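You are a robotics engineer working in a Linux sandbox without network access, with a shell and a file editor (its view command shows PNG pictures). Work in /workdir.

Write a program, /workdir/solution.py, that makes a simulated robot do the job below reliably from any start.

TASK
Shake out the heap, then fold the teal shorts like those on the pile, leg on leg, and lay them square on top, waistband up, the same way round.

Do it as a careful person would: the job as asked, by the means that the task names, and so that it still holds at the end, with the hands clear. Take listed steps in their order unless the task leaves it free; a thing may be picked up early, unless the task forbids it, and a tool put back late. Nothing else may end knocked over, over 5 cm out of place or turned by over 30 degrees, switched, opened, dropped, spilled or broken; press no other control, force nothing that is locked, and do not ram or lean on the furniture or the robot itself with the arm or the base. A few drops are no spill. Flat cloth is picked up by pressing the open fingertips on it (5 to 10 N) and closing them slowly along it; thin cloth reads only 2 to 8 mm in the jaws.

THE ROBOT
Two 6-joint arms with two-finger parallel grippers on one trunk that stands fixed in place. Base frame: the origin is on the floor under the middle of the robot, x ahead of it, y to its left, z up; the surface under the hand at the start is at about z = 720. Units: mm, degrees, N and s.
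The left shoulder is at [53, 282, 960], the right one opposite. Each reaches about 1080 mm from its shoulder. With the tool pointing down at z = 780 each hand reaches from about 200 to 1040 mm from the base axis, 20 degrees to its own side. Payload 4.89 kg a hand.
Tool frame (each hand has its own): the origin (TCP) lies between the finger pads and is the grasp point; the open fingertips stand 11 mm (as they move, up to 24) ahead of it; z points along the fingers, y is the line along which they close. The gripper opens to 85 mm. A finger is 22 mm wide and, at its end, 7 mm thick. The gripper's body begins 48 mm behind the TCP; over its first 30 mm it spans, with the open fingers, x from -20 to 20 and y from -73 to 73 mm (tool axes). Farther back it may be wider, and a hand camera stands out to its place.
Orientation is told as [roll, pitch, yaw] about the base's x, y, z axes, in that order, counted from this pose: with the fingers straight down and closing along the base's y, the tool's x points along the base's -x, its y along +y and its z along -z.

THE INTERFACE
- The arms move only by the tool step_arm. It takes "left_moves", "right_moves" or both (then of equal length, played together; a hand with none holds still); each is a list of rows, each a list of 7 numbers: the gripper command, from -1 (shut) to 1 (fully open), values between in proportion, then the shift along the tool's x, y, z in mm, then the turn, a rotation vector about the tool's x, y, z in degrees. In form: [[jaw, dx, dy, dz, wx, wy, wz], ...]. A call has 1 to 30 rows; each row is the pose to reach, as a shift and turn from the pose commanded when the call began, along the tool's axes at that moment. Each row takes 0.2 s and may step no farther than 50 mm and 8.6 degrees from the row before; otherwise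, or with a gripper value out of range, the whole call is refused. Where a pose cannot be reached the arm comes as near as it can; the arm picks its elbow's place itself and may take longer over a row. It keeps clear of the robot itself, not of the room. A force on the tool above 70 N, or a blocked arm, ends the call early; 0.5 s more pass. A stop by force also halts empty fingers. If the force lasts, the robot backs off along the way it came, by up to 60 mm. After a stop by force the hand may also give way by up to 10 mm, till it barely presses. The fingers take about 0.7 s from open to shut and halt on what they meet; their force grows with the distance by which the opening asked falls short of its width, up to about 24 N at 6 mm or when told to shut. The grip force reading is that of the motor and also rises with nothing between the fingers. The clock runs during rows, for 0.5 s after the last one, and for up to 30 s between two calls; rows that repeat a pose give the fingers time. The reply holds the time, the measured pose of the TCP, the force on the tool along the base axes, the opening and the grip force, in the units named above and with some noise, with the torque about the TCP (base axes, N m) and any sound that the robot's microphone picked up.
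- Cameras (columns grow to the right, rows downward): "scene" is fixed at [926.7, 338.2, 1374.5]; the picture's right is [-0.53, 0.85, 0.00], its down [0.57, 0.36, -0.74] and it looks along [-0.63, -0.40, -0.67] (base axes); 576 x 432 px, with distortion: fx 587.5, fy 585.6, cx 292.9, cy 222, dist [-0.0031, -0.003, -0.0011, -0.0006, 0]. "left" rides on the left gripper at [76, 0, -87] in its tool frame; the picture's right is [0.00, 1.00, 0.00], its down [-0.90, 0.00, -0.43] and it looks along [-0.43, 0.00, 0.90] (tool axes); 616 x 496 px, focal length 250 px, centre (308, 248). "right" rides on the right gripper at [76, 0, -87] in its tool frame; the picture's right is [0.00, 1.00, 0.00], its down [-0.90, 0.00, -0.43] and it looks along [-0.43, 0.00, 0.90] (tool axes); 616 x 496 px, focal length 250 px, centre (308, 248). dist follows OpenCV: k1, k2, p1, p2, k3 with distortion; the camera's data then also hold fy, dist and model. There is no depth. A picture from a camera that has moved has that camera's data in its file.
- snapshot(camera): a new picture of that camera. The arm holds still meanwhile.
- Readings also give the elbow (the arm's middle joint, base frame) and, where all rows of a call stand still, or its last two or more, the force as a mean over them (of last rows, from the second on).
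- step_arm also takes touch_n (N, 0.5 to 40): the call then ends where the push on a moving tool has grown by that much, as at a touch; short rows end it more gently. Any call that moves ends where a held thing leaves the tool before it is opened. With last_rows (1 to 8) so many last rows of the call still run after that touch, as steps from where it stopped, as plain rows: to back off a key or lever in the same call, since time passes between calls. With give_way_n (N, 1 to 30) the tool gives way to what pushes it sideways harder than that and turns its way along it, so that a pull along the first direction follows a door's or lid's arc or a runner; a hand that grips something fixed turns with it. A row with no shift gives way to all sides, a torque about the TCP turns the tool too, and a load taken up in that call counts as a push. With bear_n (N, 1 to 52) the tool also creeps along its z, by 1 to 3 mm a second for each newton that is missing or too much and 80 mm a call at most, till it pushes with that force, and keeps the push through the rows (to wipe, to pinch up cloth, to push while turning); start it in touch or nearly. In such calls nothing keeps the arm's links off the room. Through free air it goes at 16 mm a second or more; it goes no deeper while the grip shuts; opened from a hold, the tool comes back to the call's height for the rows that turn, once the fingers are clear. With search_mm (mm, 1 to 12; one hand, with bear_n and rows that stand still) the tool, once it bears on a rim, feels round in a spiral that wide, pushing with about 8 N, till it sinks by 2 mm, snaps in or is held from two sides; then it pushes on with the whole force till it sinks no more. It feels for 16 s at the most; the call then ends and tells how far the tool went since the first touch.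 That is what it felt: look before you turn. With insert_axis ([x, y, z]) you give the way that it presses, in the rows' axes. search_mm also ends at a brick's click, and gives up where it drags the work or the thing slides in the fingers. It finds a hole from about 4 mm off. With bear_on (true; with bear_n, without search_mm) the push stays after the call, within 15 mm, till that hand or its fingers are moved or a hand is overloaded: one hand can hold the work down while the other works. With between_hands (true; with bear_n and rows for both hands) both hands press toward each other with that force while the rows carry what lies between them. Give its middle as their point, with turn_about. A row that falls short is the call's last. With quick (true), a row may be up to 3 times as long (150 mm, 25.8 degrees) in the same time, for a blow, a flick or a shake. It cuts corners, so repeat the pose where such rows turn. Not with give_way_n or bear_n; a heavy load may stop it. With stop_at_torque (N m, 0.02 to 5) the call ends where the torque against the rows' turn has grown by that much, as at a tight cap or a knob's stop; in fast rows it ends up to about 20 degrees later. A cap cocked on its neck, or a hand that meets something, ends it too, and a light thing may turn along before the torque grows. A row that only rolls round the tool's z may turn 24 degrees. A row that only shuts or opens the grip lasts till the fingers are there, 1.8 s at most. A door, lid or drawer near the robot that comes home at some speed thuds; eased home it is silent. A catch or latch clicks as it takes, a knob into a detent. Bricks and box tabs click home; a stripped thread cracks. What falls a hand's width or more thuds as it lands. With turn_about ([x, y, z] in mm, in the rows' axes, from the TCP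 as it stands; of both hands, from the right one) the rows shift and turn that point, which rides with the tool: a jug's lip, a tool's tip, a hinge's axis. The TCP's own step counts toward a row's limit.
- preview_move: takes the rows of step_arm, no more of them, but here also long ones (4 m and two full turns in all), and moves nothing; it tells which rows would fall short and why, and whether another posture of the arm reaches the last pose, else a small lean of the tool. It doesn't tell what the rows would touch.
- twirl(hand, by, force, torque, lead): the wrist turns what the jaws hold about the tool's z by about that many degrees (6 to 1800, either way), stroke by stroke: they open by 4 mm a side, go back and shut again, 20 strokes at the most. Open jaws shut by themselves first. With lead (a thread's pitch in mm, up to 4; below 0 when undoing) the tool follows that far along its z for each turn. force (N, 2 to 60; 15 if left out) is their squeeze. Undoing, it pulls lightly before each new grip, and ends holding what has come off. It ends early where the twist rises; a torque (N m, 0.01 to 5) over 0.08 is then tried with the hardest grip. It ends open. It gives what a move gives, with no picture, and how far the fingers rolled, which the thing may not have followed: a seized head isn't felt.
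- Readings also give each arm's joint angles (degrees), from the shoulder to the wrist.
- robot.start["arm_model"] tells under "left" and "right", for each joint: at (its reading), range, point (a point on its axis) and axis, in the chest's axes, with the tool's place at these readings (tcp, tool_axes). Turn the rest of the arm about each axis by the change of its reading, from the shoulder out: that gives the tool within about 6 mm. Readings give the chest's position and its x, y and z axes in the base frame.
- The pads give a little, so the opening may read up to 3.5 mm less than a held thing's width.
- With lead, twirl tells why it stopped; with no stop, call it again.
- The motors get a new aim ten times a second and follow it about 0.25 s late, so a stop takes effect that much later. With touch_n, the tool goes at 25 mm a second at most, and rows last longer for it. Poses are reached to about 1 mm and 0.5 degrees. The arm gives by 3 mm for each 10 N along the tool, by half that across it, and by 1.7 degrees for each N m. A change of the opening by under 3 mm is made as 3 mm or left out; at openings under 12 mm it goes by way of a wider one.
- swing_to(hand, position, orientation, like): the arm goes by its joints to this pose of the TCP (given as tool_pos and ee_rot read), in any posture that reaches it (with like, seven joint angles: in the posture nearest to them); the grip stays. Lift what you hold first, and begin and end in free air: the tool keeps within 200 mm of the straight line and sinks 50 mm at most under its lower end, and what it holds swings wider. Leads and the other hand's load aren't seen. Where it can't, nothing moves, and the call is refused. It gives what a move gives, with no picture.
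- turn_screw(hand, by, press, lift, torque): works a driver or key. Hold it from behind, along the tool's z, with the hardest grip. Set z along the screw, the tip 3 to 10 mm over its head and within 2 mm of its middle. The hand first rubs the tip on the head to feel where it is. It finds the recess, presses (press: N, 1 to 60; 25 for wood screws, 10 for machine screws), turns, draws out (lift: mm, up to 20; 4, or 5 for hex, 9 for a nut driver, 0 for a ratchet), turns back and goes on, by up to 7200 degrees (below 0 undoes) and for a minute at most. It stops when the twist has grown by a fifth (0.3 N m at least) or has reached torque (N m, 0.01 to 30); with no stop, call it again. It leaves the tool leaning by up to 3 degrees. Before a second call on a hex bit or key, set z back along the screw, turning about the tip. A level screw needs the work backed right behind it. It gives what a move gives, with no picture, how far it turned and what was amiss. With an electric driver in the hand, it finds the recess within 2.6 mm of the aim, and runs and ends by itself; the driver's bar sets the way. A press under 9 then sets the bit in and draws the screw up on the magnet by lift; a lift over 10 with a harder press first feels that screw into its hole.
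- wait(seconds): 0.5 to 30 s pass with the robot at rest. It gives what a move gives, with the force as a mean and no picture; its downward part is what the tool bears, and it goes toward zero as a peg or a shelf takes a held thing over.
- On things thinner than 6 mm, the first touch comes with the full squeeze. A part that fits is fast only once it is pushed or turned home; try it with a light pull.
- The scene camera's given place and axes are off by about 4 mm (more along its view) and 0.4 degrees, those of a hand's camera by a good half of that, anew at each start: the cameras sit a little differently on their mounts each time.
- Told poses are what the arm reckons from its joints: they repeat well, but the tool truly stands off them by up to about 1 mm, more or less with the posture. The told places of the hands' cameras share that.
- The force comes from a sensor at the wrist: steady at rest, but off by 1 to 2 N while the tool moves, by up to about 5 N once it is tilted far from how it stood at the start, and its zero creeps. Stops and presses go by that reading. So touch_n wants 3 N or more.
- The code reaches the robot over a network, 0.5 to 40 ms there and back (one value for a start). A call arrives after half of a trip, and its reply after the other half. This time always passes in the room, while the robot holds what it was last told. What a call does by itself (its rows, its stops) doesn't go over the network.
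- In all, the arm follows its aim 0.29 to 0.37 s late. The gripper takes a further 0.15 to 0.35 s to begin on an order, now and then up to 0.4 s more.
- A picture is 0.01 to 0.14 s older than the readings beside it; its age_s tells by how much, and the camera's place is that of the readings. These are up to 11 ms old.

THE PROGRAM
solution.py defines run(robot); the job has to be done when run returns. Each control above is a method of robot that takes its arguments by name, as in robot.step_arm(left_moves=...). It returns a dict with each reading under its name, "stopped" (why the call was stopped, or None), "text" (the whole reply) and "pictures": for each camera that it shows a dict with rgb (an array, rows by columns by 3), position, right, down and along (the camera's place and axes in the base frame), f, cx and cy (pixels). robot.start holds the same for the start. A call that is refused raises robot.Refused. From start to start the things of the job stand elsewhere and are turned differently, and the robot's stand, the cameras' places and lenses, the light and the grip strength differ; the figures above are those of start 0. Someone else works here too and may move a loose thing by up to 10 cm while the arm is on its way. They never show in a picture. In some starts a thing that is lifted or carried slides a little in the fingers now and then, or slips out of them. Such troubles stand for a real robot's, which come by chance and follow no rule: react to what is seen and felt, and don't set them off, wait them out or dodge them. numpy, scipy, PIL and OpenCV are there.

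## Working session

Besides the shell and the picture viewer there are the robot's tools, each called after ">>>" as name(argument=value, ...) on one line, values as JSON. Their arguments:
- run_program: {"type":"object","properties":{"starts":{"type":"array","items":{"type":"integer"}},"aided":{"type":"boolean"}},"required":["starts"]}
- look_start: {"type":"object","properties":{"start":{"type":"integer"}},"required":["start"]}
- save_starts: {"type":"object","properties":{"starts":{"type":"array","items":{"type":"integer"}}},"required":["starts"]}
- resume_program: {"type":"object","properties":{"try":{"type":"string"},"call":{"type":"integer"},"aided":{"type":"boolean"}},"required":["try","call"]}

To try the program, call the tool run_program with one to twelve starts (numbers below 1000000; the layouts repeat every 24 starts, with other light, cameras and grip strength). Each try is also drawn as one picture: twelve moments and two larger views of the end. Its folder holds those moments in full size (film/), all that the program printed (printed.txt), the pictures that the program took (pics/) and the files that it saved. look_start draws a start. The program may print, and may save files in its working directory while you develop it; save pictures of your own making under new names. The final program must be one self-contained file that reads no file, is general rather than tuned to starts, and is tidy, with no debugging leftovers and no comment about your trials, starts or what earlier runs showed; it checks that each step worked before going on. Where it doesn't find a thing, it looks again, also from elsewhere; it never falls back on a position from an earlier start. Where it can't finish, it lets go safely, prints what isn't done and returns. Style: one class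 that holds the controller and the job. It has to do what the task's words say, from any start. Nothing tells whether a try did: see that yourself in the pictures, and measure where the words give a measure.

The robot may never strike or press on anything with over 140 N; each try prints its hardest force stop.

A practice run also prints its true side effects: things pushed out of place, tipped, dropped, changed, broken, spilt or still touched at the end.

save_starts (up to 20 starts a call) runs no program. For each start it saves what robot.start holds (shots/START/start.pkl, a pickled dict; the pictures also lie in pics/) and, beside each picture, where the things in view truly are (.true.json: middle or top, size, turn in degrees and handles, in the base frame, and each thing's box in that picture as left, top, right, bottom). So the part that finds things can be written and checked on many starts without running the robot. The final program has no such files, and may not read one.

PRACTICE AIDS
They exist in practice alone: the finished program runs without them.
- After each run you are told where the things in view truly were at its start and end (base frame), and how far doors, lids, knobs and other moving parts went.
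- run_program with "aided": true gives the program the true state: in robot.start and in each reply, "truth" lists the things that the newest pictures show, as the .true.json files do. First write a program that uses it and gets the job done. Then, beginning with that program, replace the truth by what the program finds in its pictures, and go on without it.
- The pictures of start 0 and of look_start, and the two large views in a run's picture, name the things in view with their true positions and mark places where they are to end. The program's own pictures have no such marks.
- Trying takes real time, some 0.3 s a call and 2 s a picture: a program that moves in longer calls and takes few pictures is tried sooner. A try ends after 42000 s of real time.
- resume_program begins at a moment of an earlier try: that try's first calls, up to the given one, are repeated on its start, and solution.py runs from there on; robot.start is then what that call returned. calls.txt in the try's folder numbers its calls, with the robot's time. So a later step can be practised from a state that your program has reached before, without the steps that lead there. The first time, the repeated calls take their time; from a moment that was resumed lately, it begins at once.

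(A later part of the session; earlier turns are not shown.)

```bash
cd /workdir; cat dev/hook.py; cat dev/x7.py; cat dev/v.sh; cat dev/mk.sh; cat dev/dig.py; cat dev/fin.py
```

```text
# ---- development hook
import pickle, time, traceback
CAP = 420
LOG = open('log.txt', 'w', buffering=1)
def _fmt(x):
    if isinstance(x, np.ndarray): return f'<{x.shape}>' if x.size > 8 else str(np.round(x).astype(int).tolist())
    if isinstance(x, dict): return '<pic>' if 'rgb' in x else '{' + ', '.join(f'{k}:{_fmt(v)}' for k, v in x.items()) + '}'
    if isinstance(x, (list, tuple)): return '(' + ', '.join(map(_fmt, x)) + ')'
    if isinstance(x, (float, np.floating)): return f'{x:.2f}' if abs(x) < 10 else f'{x:.0f}'
    return str(x)[:60]
def log(*a): print(*[x if isinstance(x, str) else _fmt(x) for x in a], file=LOG)
class Spy:
    def __init__(s, r): s._r = r; s.n = 0; s.t = r.start['t']; s.stack = ['']; s.calls = 0
    def __getattr__(s, k): return getattr(s._r, k)
    def step_arm(s, **k):
        if s.t - s._r.start['t'] > CAP: raise SystemError('time cap')
        t0 = s.t; r = s._r.step_arm(**k); s.t = r['t']; s.calls += 1
        why = [l[:230] for l in r['text'].split('\n') if 'out of reach' in l]
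        if k.get('quick') and s.stack[-1] == 'swing_down': log('  swing took', s.t - t0)
        if why or r['stopped']: log('  !!', s.stack[-1], str(r['stopped']), *why)
        if 'bear_n' in k: log('  bear', *[f"{h[0]} {_fmt(np.array(r[h+'_tool_pos']))} F{_fmt(np.array(r[h+'_ft_force']))} w{r[h+'_width']}" for h in HANDS if h + '_moves' in k])
        return r
    def preview_move(s, **k):
        r = s._r.preview_move(**k)
        if 'fall short' in r['text'] and s.stack[-1] != 'plan_fold' and not getattr(s, 'quiet', 0): log('  preview', s.stack[-1], r['text'][:200].replace('\n', '|'))
        return r
    def snapshot(s, camera):
        r = s._r.snapshot(camera=camera); s.n += 1
        tag = [x for x in s.stack if x != 'look'][-1]
        pickle.dump(dict(r['pictures'][camera], truth=r.get('truth')), open(f'snap_{s.n:02d}_{tag}_{camera}.pkl', 'wb'))
        T = [x for x in r.get('truth') or [] if x['name'].startswith('teal')]
        log(f'  snap {s.n} t={s.t:.1f}', *(['truth', str(np.array(T[0]['own_corners']).astype(int).tolist()), str(T[0]['lies_open']), str(T[0]['top_z'])] if T else []))
        return r
QUIET = {'adopt_measured_pose', 'rows', 'play', 'waypoints', 'move', 'can', 'first_possible', 'set_gap', 'lifted_axes', 'rest', 'look', 'viewpoint', 'cloth', 'pile_centre', 'hanging_point', 'from_side', 'side_views', 'upright_grip', 'grip_at', 'release', 'fit_pile', 'holds', 'work', 'check_hold', 'run_of', 'fold_plans', 'fold_path', 'pile_path', 'pile_view', 'choose_bench', 'look_at_bench', 'pinch', 'find_heap', 'measure_table', 'between_hands', 'carry', 'find_pile', 'clear', 'gap_to_pile', 'ends', 'legs_apart', 'lies_across', 'choose_step', 'held', 'level', 'finger_room', 'tracks', 'preview', 'travel'}
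def _plan(r):
    P = r[2][OTHER[r[0]]]; return f'lean{np.degrees(np.arccos(min(1, -P[2][1][2, 2]))):.0f} yaw{yaw_of(P[2][1]):.0f} lead{np.linalg.norm(P[3][0] - P[2][0]):.0f}'
def _wrap(job, spy, name):
    f = getattr(job, name)
    def g(*a, **k):
        spy.stack.append(name); t0 = spy.t
        try:
            r = f(*a, **k); log(f'{t0:.1f}-{spy.t:.1f}', name, '' if name in ('find_pile', 'measure_table') else a, '->', (r and (r[0], r[1], _plan(r))) if name == 'plan_fold' else job.pile if name == 'find_pile' and r else r, *(['PILE', job.pile] if name == 'lies_neatly' else []), *(['w', [job.reading[h + '_width'] for h in HANDS]] if name in ('shake', 'catch_lowest_corner', 'pick_up') else []))
            if name in ('survey',): log('  STATE', repr(dict(near=job.near and float(job.near), far=job.far and float(job.far), left_edge=job.left_edge and float(job.left_edge), pile=job.pile and (job.pile[0].round(1).tolist(), job.pile[1]), bench=None if job.bench is None else job.bench.round(1).tolist())))
            return r
        except Exception as e: log(f'{t0:.1f}-{spy.t:.1f}', name, 'RAISED', str(e)[:200]); raise
        finally: spy.stack.pop()
    setattr(job, name, g)
_fit = fit_shape
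def fit_shape(shape, *a):
    r = _fit(shape, *a); P = local(a[0], *a[1:]); shape is FOLDED and log('  edges', P.min(0) - FOLDED.min(0), P.max(0) - FOLDED.max(0)); log('  fit', 'FLAT' if shape is FLAT else 'HALF' if shape is HALF else 'FOLDED', r); return r
def restore(job, st):
    job.near, job.far, job.left_edge = st['near'], st['far'], st['left_edge']; job.pile = (np.array(st['pile'][0]), st['pile'][1]); job.bench = np.array(st['bench'])
def dev_job(job): job.work()
def run(robot):
    spy = Spy(robot); job = ShortsFolder(spy)
    for name in vars(ShortsFolder):
        if not name.startswith('_') and name not in QUIET: _wrap(job, spy, name)
    try: dev_job(job)
    except Exception as e: log(traceback.format_exc()); print('EXC', str(e)[:100])
def topz(job, tag):
    view = job.viewpoint("right", job.pile_centre(), 500); job.robot.stack.append('lies_neatly')
    job.look({"right": view}, "right"); job.robot.stack.pop(); log(tag)
def press(job, spot, yaw, gap, force):
    xy = place([spot], *job.pile)[0]; ax = leaning('right', at(xy, PILE_Z + 40), job.pile[1] + yaw)
    job.move({'right': [(at(xy, PILE_Z + h) - 17 * ax[:, 2], ax, gap) for h in (110, 50)]})
    job.move({'right': (at(xy, PILE_Z + 8) - 17 * ax[:, 2], ax, gap)}, touch_n=force); log('pressed', job.position['right'], np.array(job.reading['right_ft_force']))
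    job.move({'right': (at(xy, PILE_Z + 110) - 17 * ax[:, 2], ax, gap)})
def pat(job):
    job.near, job.far, job.left_edge = 329, 1115, 933; job.pile = (np.array([425., 90]), -2.); job.bench = np.array([825., 200])
    topz(job, 'before')
    press(job, (248, 160), 0, 0., 6); topz(job, 'waist corner')
    press(job, (20, 245), 0, 25., 6); topz(job, 'fold right')
    press(job, (20, 25), 0, 25., 6); topz(job, 'fold left')
    press(job, (15, 135), 0, 85., 6); topz(job, 'fold middle')
#!/bin/bash
# v.sh experiment 'python settings'
cd /workdir; (cat dev/main.py dev/hook.py dev/$1.py; echo "$2") > solution.py
#!/bin/bash
cd /workdir; cp dev/main.py solution.py
(for k in "0 1 2 3 4 5 6 7 8 9 10 11" "12 13 14 15 16 17 18 19 20 21 22 23"; do python3 dev/mock.py $k > "/tmp/mock_${k%% *}.txt" 2>&1 & done; wait); cat /tmp/mock_{0,12}.txt | cut -c1-250 | uniq -c
import re,glob,sys
V={}
for d in sorted(glob.glob(f'runs/{sys.argv[1]}_*')):
    out=[]; snap=None; v=None
    for l in open(d+'/log.txt'):
        m=re.match(r'  snap (\d+) t=(\d+)',l)
        if m: snap=int(m.group(1)); t=m.group(2)
        for k,n in ((' shake_out (','SO'),(' take_both_legs (','B'),(' lay_by_waist (','W'),(' draw_leg_in (','IN'),(' smooth_edge (','SM'),(' fold_leg_on_leg (','FOLD'),(' lay_on_pile (','PILE'),(' let_go (','|')):
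            if k in l: out.append(n)
        if l.startswith('VARIANT'): v=l[8:-1]; out.append('<'+v+'>')
        m=re.match(r'  fit (\w+) .*, ([\d.]+)\)',l)
        if m: out.append(f'{m.group(1)[:2]}[{snap-1}:{m.group(2)}]'); V.setdefault(v,[]).append(f'{d}/snap_{snap-1:02d}_*')
        if 'find_waist' in l and '-> None' in l: out.append(f'({snap-1})')
        m=re.match(r'[\d.-]+ (\w+) RAISED (.*)',l)
        if m and (not out or not out[-1].startswith('!')): out.append('!'+m.group(1)+':'+m.group(2)[:45])
    print(d[9:],' '.join(out),'t',t)
open('/tmp/variants.txt','w').write(' '.join(x for v in sorted(V,key=str) for x in V[v])); print({v:len(x) for v,x in sorted(V.items(),key=str)})
import sys,glob,re; sys.path.insert(0,'/workdir/dev')
from viz import *
import main as M
# fin.py cols res rundirs : last result picture in the pile's frame, with the pile's outline
cols=int(sys.argv[1]); res=float(sys.argv[2]); ims=[]
for d in sys.argv[3:]:
    fs=sorted(glob.glob(d+'/snap_*lies_neatly*.pkl'))
    if not fs: continue
    f=fs[-1]; p=load(f); L=open(d+'/log.txt').read()
    m=re.findall(r'PILE \(\[(-?\d+), (-?\d+)\], (-?[\d.]+)\)',L); T=[t for t in p.get('truth') or [] if 'grey' in t['name']]
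    if m: o=np.array(m[-1][:2],float); a=float(m[-1][2])
    else:
        o,a=eval(re.findall(r"'pile': (\(.*?\)), 'bench'",L)[0]); o=np.array(o)
    us=np.arange(330,-50,-res); vs=np.arange(-45,345,res); Q=M.place(np.stack(np.meshgrid(us,vs,indexing='ij'),-1),o,a)
    uv=proj(p,np.dstack([Q,np.full(Q.shape[:2],760)])).astype(np.float32); im=cv2.remap(p['rgb'],uv[...,0],uv[...,1],cv2.INTER_CUBIC)[:,:,::-1].copy()
    cv2.polylines(im,[np.round(np.c_[(M.FOLDED[:,1]+45)/res,(330-M.FOLDED[:,0])/res]).astype(np.int32)],True,(0,0,255),1)
    cv2.putText(im,d.split('/')[-1],(3,14),0,0.5,(255,255,255),1); ims.append(im)
while len(ims)%cols: ims.append(np.zeros_like(ims[0]))
cv2.imwrite('/workdir/pics/m.png',np.vstack([np.hstack(ims[i:i+cols]) for i in range(0,len(ims),cols)]))
```

```bash
cd /workdir; sed -n 420,720p dev/main.py
```

```text
        return np.array([480.0, y, TABLE_Z + 400]), 0.0, OPEN

    def let_go(self):
        """Put down on the bench whatever the hands still hold, and take them out of the way."""
        holders = [hand for hand in HANDS if self.holds(hand)]
        spots = {hand: self.bench + (-LENGTH / 2, SIDE[hand] * 110) for hand in holders}
        ways_out = [{hand: (self.position[hand] + (x, SIDE[hand] * y, z), self.lifted_axes(hand, z),
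                            0.0 if hand in holders else 50.0) for hand in HANDS}
                    for x, y, z in ((0, 0, 120), (120, 0, 80), (60, 80, 80), (-80, 0, 80))]
        steps = (
            lambda: self.move(self.first_possible(ways_out), step=25),
            lambda: self.travel({hand: [(at(spots[hand], TABLE_Z + height), 0.0) for height in (450, 450, 120)]
                                 if hand in holders else self.rest(hand) for hand in HANDS}),
            lambda: self.release(HANDS, OPEN),
            lambda: self.travel({hand: self.rest(hand) for hand in HANDS}))
        for step in steps:
            try:
                step()
            except self.troubles as trouble:
                print("While letting go:", trouble)

    # ------------------------------------------------------------------ seeing

    def look(self, goals, *cameras):
        """Move, come to rest and take a picture with each of these hands."""
        self.travel({hand: path + path[-1:] for hand, path in self.waypoints(goals).items()})
        return [self.robot.snapshot(camera=hand)["pictures"][hand] for hand in cameras]

    @staticmethod
    def viewpoint(hand, target, distance, yaw=0.0):
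        """A pose that has `target` in the middle of the camera's clear field, as nearly from above as may be."""
        toward = heading(target - ARM_AXIS[hand])
        for lean in range(0, 50, 3):
            axes = tool(yaw, lean, toward)
            sight = axes @ np.array([-0.08, 0.0, 1.0])
            position = at(target, TABLE_Z) - distance * sight - axes @ CAMERA_IN_TOOL
            if np.hypot(*span(hand, position, axes)) < 770:
                break
        return position, axes, OPEN

    def cloth(self, picture, height=6, level=None):
        """The points that the shorts cover in this picture, on a level or this high over table and pile."""
        points = grid(self.bench - (200, 0), 700, 2)
        on_pile = np.minimum(3 * cv2.blur(fill(place(FOLDED, *self.pile), points) * 1.0, (31, 31)), 1)
        heights = level or TABLE_Z + height + (PILE_Z - TABLE_Z) * on_pile
        score, seen = sample(picture, tealness(picture), points, heights)
        on_table = ((points[..., 0] > self.near - 30) & (points[..., 0] < self.far + 30)
                    & (points[..., 1] < self.left_edge + 30))
        cloth = points[binary_fill_holes(largest((score > 0) & seen & on_table))]
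        if len(cloth) < 2000:
            raise RuntimeError("the shorts are out of sight")
        return cloth

    def look_at_bench(self, offset=0.0, distance=640):
        """The left camera's picture of the bench, while the right one checks on the pile."""
        middle = self.bench - (LENGTH / 2 + 50, offset)
        pile = np.minimum(self.pile_centre(), (np.inf, middle[1] - 330))
        views = {"left": self.viewpoint("left", middle, distance), "right": self.viewpoint("right", pile, 500)}
        left, right = self.look(views, *HANDS)
        self.find_pile([right], self.pile_centre(), 400, self.pile[1] + np.arange(-30, 31, 10))
        return left

    def find_heap(self, pictures):
        """Roughly where the heap lies: from these pictures, else by looking around."""
        points = grid((620, 0), 560, 8)

        def spot(shots):
            for name, picture in shots.items():
                column, row, seen = project(picture, np.dstack([points, np.full(points.shape[:2], TABLE_Z + 45)]))
                teal = cv2.remap(tealness(picture), column, row, cv2.INTER_LINEAR, borderValue=-1) > 0
                patch = largest(teal & (points[..., 0] > 250) & (seen | (name == "scene")))
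                if patch.sum() * 64 > 12000:
                    return points[patch].mean(0)

        heap = spot(pictures)
        for x in (520, 760):
            if heap is None:
                views = {hand: self.viewpoint(hand, np.array([x, SIDE[hand] * 300]), 600) for hand in HANDS}
                heap = spot(dict(zip(HANDS, self.look(views, *HANDS))))
        if heap is None:
            raise RuntimeError("the teal shorts were not found")
        return heap

    def measure_table(self, first, second, inside):
        """The table's edges: only its top looks the same from two places."""
        points = grid((700, inside[1] + 300), 700, 4)
        slopes, usable = [], points[..., 1] > inside[1] + 100
        for picture in (first, second):
            shade, seen = sample(picture, log_colour(picture).mean(-1), points, TABLE_Z)
            slope = np.stack(np.gradient(cv2.GaussianBlur(shade, (0, 0), 0.9)), -1)
            slopes.append(slope / (np.linalg.norm(slope, axis=-1, keepdims=True) + 0.003))
            usable &= seen
        same = (slopes[0] * slopes[1] - 0.23 * (slopes[0] ** 2 + slopes[1] ** 2)).sum(-1) * usable - 0.001
        xs, ys = points[:, 0, 0], points[0, :, 1]
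        middle = np.searchsorted(xs, inside[0])
        along = np.cumsum(same[:, ys < inside[1] + 380].sum(1))
        near, far = np.argmin(along[:middle]), middle + np.argmax(along[middle:])
        left = np.argmax(np.cumsum(same[near:far].sum(0)))
        self.near, self.far, self.left_edge = max(xs[near] + 5, SHELF_X), xs[far] - 5, ys[left] - 12
        return self.far - self.near > LENGTH + 100 and self.left_edge > inside[1] + 150

    def fit_pile(self, pictures, centre, reach, angles, cell):
        """The best (match, corner, heading) of a folded pair's outline on the grey in the pictures."""
        points = grid(centre, reach, cell)
        votes, views = np.zeros((2, *points.shape[:2]), np.float32)
        for picture in pictures:
            colour, seen = sample(picture, log_colour(picture), points, PILE_Z)
            teal = sample(picture, tealness(picture), points, PILE_Z)[0] > -0.03
            seen &= cv2.dilate(teal.astype(np.uint8), np.ones((5, 5), np.uint8)) == 0
            warmth, light = colour[..., 0] - colour[..., 2], colour[..., 1]
            if seen.any():
                wood = np.percentile(warmth[seen], 80)
                grey = np.minimum((wood - 0.42 - warmth) / 0.15, (light - np.median(light[seen]) + 0.35) / 0.2)
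                votes += np.clip(grey, -1, 1) * seen
                views += seen
        votes /= np.maximum(views, 1)
        window, best = grid((0, 0), 240, cell), (-1.0, None, None)
        for angle in angles:
            corner = -place([(130, 145)], 0, angle)[0]
            inner = fill(place(FOLDED, corner, angle), window).astype(np.uint8)
            rim = cv2.distanceTransform(1 - inner, cv2.DIST_L2, 3) * cell < 25
            body = cv2.distanceTransform(inner, cv2.DIST_L2, 3) * cell > 25
            weights = np.where(inner, np.where(body, 0.3, 1.0), -1.0 * rim).astype(np.float32)
            match = cv2.matchTemplate(votes, weights / abs(weights).sum(), cv2.TM_CCORR)
            row, column = np.unravel_index(np.argmax(match), match.shape)
            if match[row, column] > best[0]:
                best = float(match[row, column]), points[row, column] + 240 + corner, float(angle)
        return best

    def find_pile(self, pictures, centre, reach, angles):
        """Update the pile's pose (the corner where its folds meet, the heading of its waistband) if it shows."""
        _, corner, angle = self.fit_pile(pictures, centre, reach, angles, 8)
        centre = place([(130, 145)], corner, angle)[0]
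        match, corner, angle = self.fit_pile(pictures, centre, 260, angle + np.arange(-6, 6.1, 1), 2)
        if match > 0.6:
            self.pile = corner, wrap(angle)
        return match > 0.6

    def pile_centre(self):
        return place([(130, 145)], *self.pile)[0]

    def gap_to_pile(self, xy):
        """How far a point lies outside the pile's outline; below zero within it."""
        return -cv2.pointPolygonTest(place(FOLDED, *self.pile).astype(np.float32), tuple(map(float, xy)), True)

    def finger_room(self, xy, yaw, gap):
        """How far open fingers at this place keep from the pile's edge, be they on the pile or beside it."""
        fingers = place(list(product((-12, 12), (-gap / 2 - 12, gap / 2 + 12))), xy, yaw)
        gaps = [self.gap_to_pile(corner) for corner in fingers]
        return max(min(gaps), -max(gaps))

    def level(self, xy, radius=0.0):
        """The height of the pile if it comes within this radius of a point, else that of the table."""
        return PILE_Z if self.gap_to_pile(xy) < radius else TABLE_Z

    def survey(self):
        """Find the heap, the table and the pile, and choose where to lay the shorts flat."""
        heap = self.find_heap(self.robot.start["pictures"])
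        for shift in (0, -110, 110):
            lefts, rights = zip(*(self.look(
                {"left": self.viewpoint("left", np.array([x + shift, heap[1] + 350 + y]), 620, -90),
                 "right": self.viewpoint("right", np.array([x + shift - 120, heap[1] - 420 + y]), 600)}, *HANDS)
                for x, y in ((540, 0), (680, 110))))
            if self.measure_table(*lefts, heap) and self.find_pile(rights, heap - (130, 330), 560, range(0, 360, 10)):
                self.choose_bench()
                return heap
        raise RuntimeError("the table or the pile was not found")

    def choose_bench(self):
        """Set where the middle of the waist is to lie: beside the pile, with the legs toward the robot."""
        beside_pile = place(FOLDED, *self.pile)[:, 1].max() + HEM + 22
        y = max(min(beside_pile + 28, 200), beside_pile, min(60, self.left_edge - HEM - 50))
        in_reach = ARM_AXIS["right"][0] + np.sqrt(max(1000 ** 2 - (y - WAIST + 20 - ARM_AXIS["right"][1]) ** 2, 0))
        x = max(min(850, in_reach), self.near + LENGTH + 20)
        self.bench = np.array([min(x, self.far - 95), y], float)

    def shift_bench_onto_pile(self):
        """Bring the bench so far to the right that the right leg lies on the pile, clear of where it is pinched."""
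        def room(bench):
            return min(35, *(self.finger_room(bench + (15 - CROSS_FOLD, -out), 90, 70) for out in GRIPS))

        edge = place(FOLDED, *self.pile)[:, 1].max()
        benches = [np.array([min(x, self.far - 95), edge + out]) for out, x in product((110, 90), (850, 825, 875, 800))
                   if x >= self.near + LENGTH + 20]
        self.bench = max(benches, key=room, default=self.bench)

    # ------------------------------------------------------------------ shaking out

    def pick_up(self, hand, spot):
        """Take hold of the top of the heap, with as few layers as may be."""
        for _ in range(3):
            goals = {hand: self.viewpoint(hand, spot, 520), OTHER[hand]: self.rest(OTHER[hand])}
            cloth = self.cloth(*self.look(goals, hand), 40)
            moved = np.linalg.norm(cloth.mean(0) - spot)
            spot = cloth[np.argmin(np.linalg.norm(cloth - cloth.mean(0), axis=1))]
            if moved < 80:
                break
        level = self.level(spot, 55)
        above = at(spot, level + 170), 0.0
        for height in (82, 58, None):
            self.move({hand: [(*above, OPEN), (at(spot, level + (height or 70)), 0.0, OPEN if height else 60.0)]})
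            if height:
                self.set_gap([hand], 0.0)
            else:
                self.move({hand: (at(spot, level + 10), 0.0)}, touch_n=4)
                self.play({hand: [(self.position[hand], self.axes[hand], gap) for gap in (60.0, 60.0, 0.0)]}, bear_n=6)
            if self.holds(hand):
                self.move({hand: above})
            if self.holds(hand):
                return
        raise RuntimeError("the heap could not be picked up")

    def shake_and_trail(self, hand, shift):
        """Shake the shorts from one hand and trail them over the table, so that their lowest tip lies farthest."""
        x, side = min(self.bench[0] - 140, self.far - 280) + shift, SIDE[hand]
        sideways = np.sqrt(950 ** 2 - (x - ARM_AXIS[hand][0]) ** 2)
        first = min(side * max(side * self.bench[1] - 400, 420 - sideways), self.left_edge - 60)
        last = min(first + side * 740, self.left_edge - 100)
        yaw = yaw_of(self.axes[hand])
        top = (x - 60, first + side * 200, TABLE_Z + 830)
        self.move({hand: [(self.position[hand] + 250 * UP, yaw), (top, 0.0)], OTHER[hand]: self.rest(OTHER[hand])})
        self.shake([hand], 4)
        self.move({hand: [((x, first, TABLE_Z + 700), 0.0)] * 3 + [((x, last, TABLE_Z + 190), 0.0)]})

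    def far_tip(self, holder):
        """The tip of the trailed shorts that lies farthest from the holder, and the heading it points to."""
        hand, held = OTHER[holder], self.position[holder][:2]
        view = self.viewpoint(hand, held - (0, SIDE[holder] * 480), 480)
        cloth = self.cloth(*self.look({hand: view}, hand), 10)
        away = np.linalg.norm(cloth - held, axis=1) * (SIDE[holder] * (held[1] - cloth[:, 1]) > 0)
        return tip_near(cloth, cloth[np.argmax(away)])

    def pinch_tips(self, tips):
        """Pinch the corners given as (tip, the heading it points to) for each hand."""
        spots = {}
        for hand, (tip, angle) in tips.items():
            yaw = wrap(angle - SIDE[hand] * 90)
            yaw = yaw if abs(yaw) < 115 else wrap(yaw + 180)
            spots[hand] = self.grip_at(hand, [tip - inset * direction(angle) for inset in (10, 22, 35)],
                                       yaw + np.array([0, 20, -20, 40, -40]))
        self.pinch(spots, 50.0)

    def take_hold(self, hand, spot, cloth):
        """Take spread cloth by an end if that can be done, else the heap at `spot` by its top."""
        if cloth is not None and np.ptp(cloth[:, 1]) > 450:
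            self.travel({OTHER[hand]: self.rest(OTHER[hand])})
            with suppress(RuntimeError):
                return self.pinch_tips({hand: tip_near(cloth, extreme(cloth, -SIDE[hand] * 120))})
        if hand == "left" and spot[1] < self.bench[1] - 260:
            self.pick_up("right", spot)
            self.let_go()
            spot = self.bench - (LENGTH / 2, 110)
        self.pick_up(hand, spot)

    def shake_out(self, spot, cloth=None):
        """Shake the shorts out from corner to corner, and lay them down by the two that lie farthest apart."""
        self.choose_bench()
        holder = "left" if self.bench[1] > -50 else "right"
        self.take_hold(holder, spot, cloth)
        for shift in (0, 0, -60, 0, 40):
            self.shake_and_trail(holder, shift)
            tip = self.far_tip(holder)
            self.check_hold([holder])
            if np.linalg.norm(at(tip[0], TABLE_Z) - self.position[holder]) > 560:
                try:
                    self.pinch_tips({OTHER[holder]: tip})
                except RuntimeError:
                    self.check_hold([holder])
                    continue
                return self.lay_by_ends(570, tangled=True)
            self.move({OTHER[holder]: self.rest(OTHER[holder]), holder: (self.position[holder] - 110 * UP, 0.0)})
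            self.release([holder], OPEN)
            self.pinch_tips({holder: tip})
        raise RuntimeError("the shorts did not come untangled")

    @staticmethod
    def held(y, yaw, stages):
        """Poses of both shut hands either side of y, for stages of (x, way apart, fingertip height, reach)."""
        return {hand: [(*fingertips_at(hand, at((x, y + SIDE[hand] * apart / 2), TABLE_Z + height),
                                       -SIDE[hand] * yaw, level=False, reach=reach), 0.0)
                       for x, apart, height, reach in stages] for hand in HANDS}

    def carry(self, goals, step=47.0):
        self.move(goals, step)
        self.check_hold(goals)

    def swing_down(self, y, yaw, width, hang, turn, end):
        """Shake the shorts between both hands and lay them down, the hands going out to x = turn and back to x = end.

        The cloth swings like a pendulum. The hands go out for half a swing and then drop, so that
        its lower edge lands while it points outward and is not tucked under.
        """
        out = np.sign(turn - end)
        hover = turn - out * 210
        self.carry(self.held(y, yaw, [(hover, width - 90 * (yaw == 0), 620, BRISK)]))
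        self.shake(HANDS)
        self.carry(self.held(y, yaw, [(hover, width, hang + 75, BRISK)] * 5))
        stages = [(turn - out * back, width, hang + rise, BRISK)
                  for back, rise in ((140, 68), (70, 61), (0, 55), (70, -35), (140, -125))]
        stages += list(np.linspace(stages[-1], (end, width, 34, REACH), 8)[1:])
        self.play(self.tracks(self.held(y, yaw, stages), 145, 25), quick=True)
```

```bash
cd /workdir; sed -n 720,1000p dev/main.py
```

```text
        self.play(self.tracks(self.held(y, yaw, stages), 145, 25), quick=True)
        self.check_hold(HANDS)
        self.release(HANDS)

    def lay_by_ends(self, width, tangled):
        """Shake the shorts by the two corners in hand and lay them down with these toward the robot."""
        y = self.bench[1] + np.clip(self.left_edge - self.bench[1] - 350, 0, 25)
        end = max(self.near + 45, 355 if y < 280 else 325)
        self.carry({hand: (self.position[hand] + 100 * UP, self.lifted_axes(hand, 100)) for hand in HANDS})
        if tangled:
            self.carry(self.held(y, 0, [(end + 150, 300, 716, REACH)]))
            self.shake(HANDS, 3, (100, 0, -105))
        self.swing_down(y, 0, width, 450 if tangled else 425, min(end + 450, self.far - 110), end)

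    @staticmethod
    def ends(cloth):
        """The corners of the cloth that lie nearest to the robot on either side."""
        return {hand: extreme(cloth, SIDE[hand] * 125) for hand in HANDS}

    def legs_apart(self, cloth):
        """Whether the shorts lie with both legs toward the robot: alike on both sides, the crotch between them."""
        left, right = self.ends(cloth).values()
        points = local(cloth, (left + right) / 2, heading(left - right) - 90)
        seam = points[abs(points[:, 1]) < 25, 0]
        mirrored = cKDTree(points).query(points * (1, -1), distance_upper_bound=25)[0] < 25
        return len(seam) > 0 and seam.min() > 70 and np.ptp(seam) > 200 and mirrored.mean() > 0.84

    def lies_across(self, cloth):
        """Whether the shorts lie spread between a leg's corner and the opposite end of the waist."""
        left, right = self.ends(cloth).values()
        return np.linalg.norm(left - right) > 540 and np.ptp(cloth[:, 0]) > 380

    def take_both_legs(self, cloth):
        """Lay the shorts down anew by both legs. If one end was the waist, the other leg lies beyond that end."""
        self.choose_bench()
        corners, across = self.ends(cloth), not self.legs_apart(cloth)
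        if across:
            far = extreme(cloth, 0)
            corners[min(HANDS, key=lambda hand: np.linalg.norm(corners[hand] - far))] = far
        self.pinch_tips({hand: tip_near(cloth, corner) for hand, corner in corners.items()})
        self.lay_by_ends(min(np.linalg.norm(corners["left"] - corners["right"]), 570), across)

    # ------------------------------------------------------------------ laying flat

    @staticmethod
    def find_waist(cloth):
        """The heading from the legs to the waist and the waist's two ends, if it lies open on the far side."""
        angle = 0.0
        for _ in range(3):
            left, right = extreme(cloth, angle + 40), extreme(cloth, angle - 40)
            angle = heading(left - right) - 90
        up, across = local(cloth, (left + right) / 2, angle).T
        band = (up > -60) & (up < -25) & (abs(across) < WAIST - 25)
        beyond = (up > 15) | ((up > -35) & (abs(across) > WAIST + 22))
        crotch = max(up[abs(across - out) < 2].min(initial=0) for out in range(-40, 41, 4))
        fits = abs(np.linalg.norm(left - right) - 2 * WAIST) < 35 and abs(angle) < 50 and crotch < 45 - CROTCH
        if fits and band.sum() * 4 > 0.9 * 35 * 2 * (WAIST - 25) and beyond.sum() * 4 < 400:
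            return angle, {"left": left, "right": right}

    def lay_by_waist(self, angle, corners):
        """Lift the shorts by both ends of the waistband, shake them and lay them flat on the bench."""
        self.pinch({hand: self.grip_at(hand, place([(-9, SIDE[hand] * 17)], corners[hand], angle),
                                       angle - SIDE[hand] * np.array([90, 70, 50, 30])) for hand in HANDS}, 50.0)
        width = np.linalg.norm(corners["left"] - corners["right"]) - 36
        x, y = (corners["left"] + corners["right"]) / 2
        self.carry(self.held(y, 90, [(x - 70, width, 200, REACH)]))
        self.choose_bench()
        if self.bench[1] > self.last_foldable:
            self.shift_bench_onto_pile()
        self.swing_down(self.bench[1], 90, width, 460, self.bench[0] - 460, self.bench[0] - 5)

    # ------------------------------------------------------------------ folding

    def fold_path(self, hand, source, target, angle, down, skew=0, lean=0, swing=0, lead=0):
        """The spot to pinch, and the arc that takes a corner of the left side onto its mate.

        `down` is 1 at the waist and -1 at the hem. The hand is turned by `skew`; it leans outward by
        `lean` at first and by `swing` more on the way, so that one arm passes under the other. The
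        arc's second pose lies `lead` degrees along it.
        """
        along, inside = 24 - skew * 0.2, 2 + skew * 0.12
        turn = -down * skew
        start = place([(-down * along, inside)], source, angle)[0]
        end = place([(-down * (along - 3), -inside)], target, angle)[0] + (29 - 3 * down) * direction(angle + 90 - turn)
        first, last = at(start, self.level(start)), at(end, self.level(end, 40))
        path = []
        for phase in (0, *np.linspace(np.radians(lead), np.pi, 10)):
            height = 18 + 0.27 * np.linalg.norm(end - start) * np.sin(phase)
            tip = first + (last - first) * (1 - np.cos(phase)) / 2 + height * UP
            least = lean * (1 if down > 0 else 1 - phase / np.pi) + swing * np.sin(phase)
            pose = fingertips_at(hand, tip, angle + turn * np.cos(phase), int(least), level=phase == 0)
            path.append((*pose, 46.0))
        return start, path

    def fold_plans(self, cloth, angle):
        """Ways to fold: the waist's hand, the spot that each hand pinches, and the waypoints of both.

        The hands get ready (waypoints 0, 1), one pinches the hem and leads (2, 3), the other pinches
        the waist (4), and they go over together. The right hand comes in low, from its own side.
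        """
        waist = extreme(cloth, angle + 40), extreme(cloth, angle - 40), angle, 1
        hem = extreme(cloth, angle + 140), extreme(cloth, angle - 140), angle, -1
        styles = (0, 0, 30), (0, 15, 30), (30, 15, 30), (55, 25, 25), (0, 0, 0)
        for lead, style, far in product((0, 45, 65), styles, HANDS):
            near = OTHER[far]
            spots, paths = {}, {}
            spots[far], paths[far] = self.fold_path(far, *waist, lean=24)
            spots[near], paths[near] = self.fold_path(near, *hem, *style, lead)
            if any(path[0][1][2, 2] > -np.cos(np.radians(34)) for path in paths.values()):
                continue
            waiting = *fingertips_at(far, at(spots[far], TABLE_Z + 260), angle, 24, level=False), 46.0
            position, axes, gap = paths[near][0]
            above = position + 55 * UP, axes, gap
            entry = above if near == "left" else ((position[0], self.bench[1] - 400, TABLE_Z + 180), angle, gap)
            yield far, spots, {far: [waiting] * 4 + paths[far][1:],
                               near: [entry, above, *paths[near][:2], *paths[near][1:]]}

    def plan_fold(self, cloth, angle):
        """The first way to fold that the arms can follow, if possible with room between them; else None."""
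        for margin in (8, 0):
            for plan in self.fold_plans(cloth, angle):
                if self.can(plan[2], margin):
                    return plan

    def fold_leg_on_leg(self, cloth, angle):
        """Fold the left half onto the right one."""
        plan = self.plan_fold(cloth, angle)
        if plan is None:
            self.last_foldable = max(self.bench[1] - 20, 200)
            raise RuntimeError("the arms can't reach the left side of the shorts")
        far, spots, paths = plan
        near = OTHER[far]
        self.move({hand: path[:2] for hand, path in paths.items()})
        self.pinch({near: (spots[near], paths[near][2][1])}, 46.0)
        self.carry({near: paths[near][3][:2]})
        self.pinch({far: (spots[far], paths[far][4][1])}, 46.0)
        self.carry({hand: [pose[:2] for pose in path[5:]] for hand, path in paths.items()})
        self.release(HANDS)

    @staticmethod
    def turned_edge(picture, origin, angle):
        """How far below the waist the upper leg's side edge lies turned back, by the ridge it makes; else None."""
        downs, insets = np.meshgrid(np.arange(20, LENGTH, 2), np.arange(-20, 131, 2), indexing="ij")
        strip = place(np.dstack([-downs, side_seam(downs) - insets]), origin, angle)
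        shade, teal = (sample(picture, image, strip, TABLE_Z + 10)[0]
                       for image in (log_colour(picture)[..., 1], tealness(picture)))
        shade = cv2.GaussianBlur(shade, (0, 0), sigmaX=0.8, sigmaY=4)
        ridge = np.maximum(*(cv2.morphologyEx(shade, kind, np.ones((1, 9), np.uint8))
                             for kind in (cv2.MORPH_BLACKHAT, cv2.MORPH_TOPHAT)))
        ridge *= cv2.erode((teal > 0).astype(np.uint8), np.ones((1, 21), np.uint8))
        for down in (240, 135):
            if np.median(ridge[abs(downs[:, 0] - down) < 45].max(1)) > 0.08:
                return down

    def smooth_edge(self, origin, angle, down):
        """Stroke the upper leg's side edge outward while the left hand steadies the centre fold."""
        def pose(hand, out, height):
            spot = place([(-down, out)], origin, angle)[0]
            tip = at(spot, self.level(spot, 55) + height)
            axes = fingertips_at(hand, tip, angle - SIDE[hand] * 90, 15)[1]
            return tip - 11 * axes[:, 2], axes, OPEN

        steady, edge = 25, side_seam(down)
        first, height = max(edge - 95, steady + 108), 15 if down > 200 else 17
        self.move({"left": [pose("left", steady, level) for level in (90, 25, 8)],
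                   "right": [pose("right", first, level) for level in (90, 30, height + 3)]})
        self.move({"right": [pose("right", out, height) for out in (first + 15, edge + 8)]}, touch_n=8)
        for hand in ("right", "left"):
            self.move({hand: (self.position[hand] + 55 * UP,)})

    # ------------------------------------------------------------------ onto the pile

    def pile_path(self, pitch):
        """The hands' waypoints that draw the hanging shorts onto the pile, waistband on top, and then draw back."""
        corner, angle = self.pile
        paths = {}
        for hand, out in zip(HANDS, GRIPS):
            path = [fingertips_at(hand, at(place([(31 + ahead, out)], corner, angle)[0], PILE_Z + height),
                                  angle - SIDE[hand] * 90, level=False, pitch=pitch * part)
                    for ahead, height, part in ((300, 286, 0), (175, 156, 0.4), (60, 56, 1), (0, 21, 1))]
            position, axes = path[-1]
            aside = min(pitch, 45) if hand == "left" else 0
            back = position - 30 * axes[:, 2] + (0, aside, 25 - aside / 2)
            paths[hand] = path + [(back, axes), (back + (min(5 * pitch, 130), 2 * aside, 60), axes)]
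        return paths

    def lay_on_pile(self, origin, angle):
        """Lift the shorts along the cross fold, so that both ends hang down, and draw them onto the pile."""
        spots = dict(zip(HANDS, place([(-CROSS_FOLD, out) for out in GRIPS], origin, angle)))
        self.pinch({hand: self.grip_at(hand, [spot], [angle - SIDE[hand] * 90], 70.0)
                    for hand, spot in spots.items()}, 70.0)
        self.move({hand: fingertips_at(hand, at(spot, PILE_Z + 300), angle - SIDE[hand] * 90, level=False)
                   for hand, spot in spots.items()})
        known, hover = self.pile, {hand: path[0] for hand, path in self.pile_path(0).items()}
        self.carry(hover, 30)
        self.find_pile(self.look(hover, *HANDS), self.pile_centre(), 400, known[1] + np.arange(-30, 31, 10))
        if np.linalg.norm(self.pile_centre() - place([(130, 145)], *known)[0]) < 15:
            self.pile = known
        paths = self.first_possible(self.pile_path(pitch) for pitch in (0, 15, 25, 35, 45, 55))
        self.carry({hand: path[:-2] for hand, path in paths.items()}, 40)
        self.set_gap(HANDS, 40.0)
        self.move({hand: path[-2:] for hand, path in paths.items()})

    def lies_neatly(self):
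        """Whether the shorts on the pile match the pairs under them in their edges, size and outline."""
        view = self.viewpoint("right", self.pile_centre(), 500)
        picture, = self.look({"left": self.rest("left"), "right": view}, "right")
        cloth = self.cloth(picture, level=PILE_Z + 10)
        points = local(cloth, *self.pile)
        low, high = points.min(0) - FOLDED.min(0) + 4, points.max(0) - FOLDED.max(0) - 4
        return fit_shape(FOLDED, cloth, *self.pile)[2] < 40 and np.abs([low, high, high - low]).max() < 21

    # ------------------------------------------------------------------ the job

    def run_of(self, name):
        """How many times in a row this step has just been taken."""
        return len(list(takewhile(name.__eq__, reversed(self.steps))))

    def choose_step(self):
        """Look how the shorts lie; returns the name of the step that brings them further, and its arguments."""
        last = self.steps[-1]
        halved = last in ("fold_leg_on_leg", "smooth_edge", "lay_on_pile")
        picture = self.look_at_bench(HEM / 2, 520) if halved else self.look_at_bench()
        try:
            cloth = self.cloth(picture)
        except RuntimeError:
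            return "shake_out", self.find_heap({})
        if halved:
            origin, angle, gap = fit_shape(HALF, cloth, self.bench, 0.0)
            if gap < 35:
                down = self.turned_edge(picture, origin, angle) if self.run_of("smooth_edge") < 3 else None
                return ("smooth_edge", origin, angle, down) if down else ("lay_on_pile", origin, angle)
        nearly_flat = True
        if last in ("lay_by_waist", "fold_leg_on_leg"):
            _, angle, gap = fit_shape(FLAT, cloth, self.bench, 0.0)
            nearly_flat = gap < 55
            if gap < min(26 + 3 * self.steps.count("lay_by_waist"), 42) and self.run_of("fold_leg_on_leg") < 2:
                return "fold_leg_on_leg", cloth, angle
        if self.steps[::-1].index("shake_out") < 8:
            legs_apart = self.legs_apart(cloth)
            waist = self.find_waist(cloth) if nearly_flat and (legs_apart or last == "lay_by_waist") else None
            if waist and self.run_of("lay_by_waist") < 3:
                return "lay_by_waist", *waist
            if (legs_apart and self.run_of("take_both_legs") < 2) or (last == "shake_out" and self.lies_across(cloth)):
                return "take_both_legs", cloth
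        return "shake_out", cloth.mean(0), cloth if self.run_of("shake_out") < 3 else None

    def work(self):
        """Take step after step, with a look in between, until the shorts lie neatly on the pile."""
        try:
            step = "shake_out", self.survey()
        except self.troubles as trouble:
            print("Not done: the shorts are neither shaken out nor folded, as", trouble)
            return
        for steps_left in range(MOST_STEPS, 0, -1):
            try:
                name, *arguments = step or self.choose_step()
                step = None
                self.steps.append(name)
                getattr(self, name)(*arguments)
                if name == "lay_on_pile":
                    if self.lies_neatly():
                        print("Done: the shorts lie folded on the pile.")
                        return
                    if steps_left < 8:
                        print("Not done: the shorts are on the pile, but not neatly.")
                        return
                    print("Trying again: the shorts do not lie neatly on the pile")
                    step = "shake_out", self.pile_centre()
            except self.troubles as trouble:
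                print("Trying again:", trouble)
                self.let_go()
        print("Not done: the shorts are not folded and not on the pile.")


def run(robot):
    ShortsFolder(robot).work()
```

>>> resume_program(try="052_start114", call=195, aided=true)

```text
start 114: the program ran to its end; ended at 230 s after 39 calls; force stops 1, the hardest at 76 N; side effects: none; picture: runs/053_start114/film.png
truly, at the start (base frame, mm): teal shorts middle [680.0, 356.0, 752.0], its own corners (two of the hem, then the upper outer ends) [[692.0, 404.0, 721.0], [581.0, 400.0, 721.0], [559.0, 287.0, 725.0], [696.0, 257.0, 723.0]], the middle of its top edge [600.0, 335.0, 721.0], 18% lying open; folded grey shorts middle [554.0, -70.0, 744.0], turned -92.0 degrees; folded blue shorts middle [543.0, -74.0, 728.0], turned -93.0 degrees
truly, at the end (base frame, mm): teal shorts middle [546.0, -48.0, 762.0], its own corners (two of the hem, then the upper outer ends) [[590.0, -195.0, 754.0], [628.0, -213.0, 756.0], [694.0, -99.0, 760.0], [675.0, -75.0, 778.0]], the middle of its top edge [687.0, 81.0, 771.0], 30% lying open; folded grey shorts middle [554.0, -70.0, 744.0], turned -92.0 degrees; folded blue shorts middle [543.0, -74.0, 728.0], turned -93.0 degrees
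```

```bash
cd /workdir; cat runs/053_start114/log.txt | cut -c1-220; python3 dev/om.py 5 1.2 runs/053_start114/snap_*.pkl 2>&1 | tail -2; cat dev/om.py
```

```text
  snap 1 t=196.3 truth [[590, -195, 754], [627, -213, 756], [692, -98, 763], [676, -74, 791]] 0.29 794.0
before
  !!  stopped in row 1 (right hand): the force on the tool changed by as much as was asked; the commanded pose now lies on the row's line, as far along as the tool got
pressed [667, -78, 783] [0, -1, 2]
  snap 2 t=204.6 truth [[590, -195, 754], [628, -213, 756], [694, -99, 760], [676, -74, 778]] 0.3 787.0
waist corner
  !!  stopped in row 1 (right hand): the force on the tool changed by as much as was asked; the commanded pose now lies on the row's line, as far along as the tool got
pressed [436, -156, 782] [0, -1, 4]
  snap 3 t=213.1 truth [[590, -195, 754], [628, -213, 756], [694, -99, 760], [675, -75, 778]] 0.3 784.0
fold right
  !!  stopped in row 1 (right hand): the force on the tool changed by as much as was asked; the commanded pose now lies on the row's line, as far along as the tool got
pressed [443, 65, 785] [0, 0, 2]
  snap 4 t=221.4 truth [[590, -195, 754], [628, -213, 756], [694, -99, 760], [675, -75, 778]] 0.3 783.0
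fold left
pressed [435, -46, 776] [0, 0, 0]
  snap 5 t=229.8 truth [[590, -195, 754], [628, -213, 756], [694, -99, 760], [675, -75, 778]] 0.3 783.0
fold middle
import sys,glob; sys.path.insert(0,'/workdir/dev')
from viz import *
# om.py cols res files...  ortho montage centred on the camera
cols=int(sys.argv[1]); res=float(sys.argv[2]); ims=[]
for f in sys.argv[3:]:
    p=load(f); c=p['position'][:2]
    T=[t for t in (p.get('truth') or []) if t['name'].startswith('teal')]
    if T: c=np.array(T[0]['centre'][:2])
    xr=(c[0]-380,c[0]+380); yr=(c[1]-400,c[1]+400)
    im=ortho(p,xr,yr,724,res,100)[:int(760/res),:int(800/res)].copy()
    for t in T:
        for n,q in zip(['O1','O2','W1','W2'],t['own_corners']):
            u=(int((yr[1]-q[1])/res),int((xr[1]-q[0])/res)); cv2.circle(im,u,3,(255,0,255),1); cv2.putText(im,n,(u[0]+4,u[1]),0,0.4,(255,0,255),1)
    cv2.putText(im,f.split('/')[-2][-7:]+' '+f.split('/')[-1][5:-4],(30,28),0,0.5,(255,255,255),1); ims.append(im)
while len(ims)%cols: ims.append(np.zeros_like(ims[0]))
cv2.imwrite('/workdir/pics/m.png',np.vstack([np.hstack(ims[i:i+cols]) for i in range(0,len(ims),cols)]))
```

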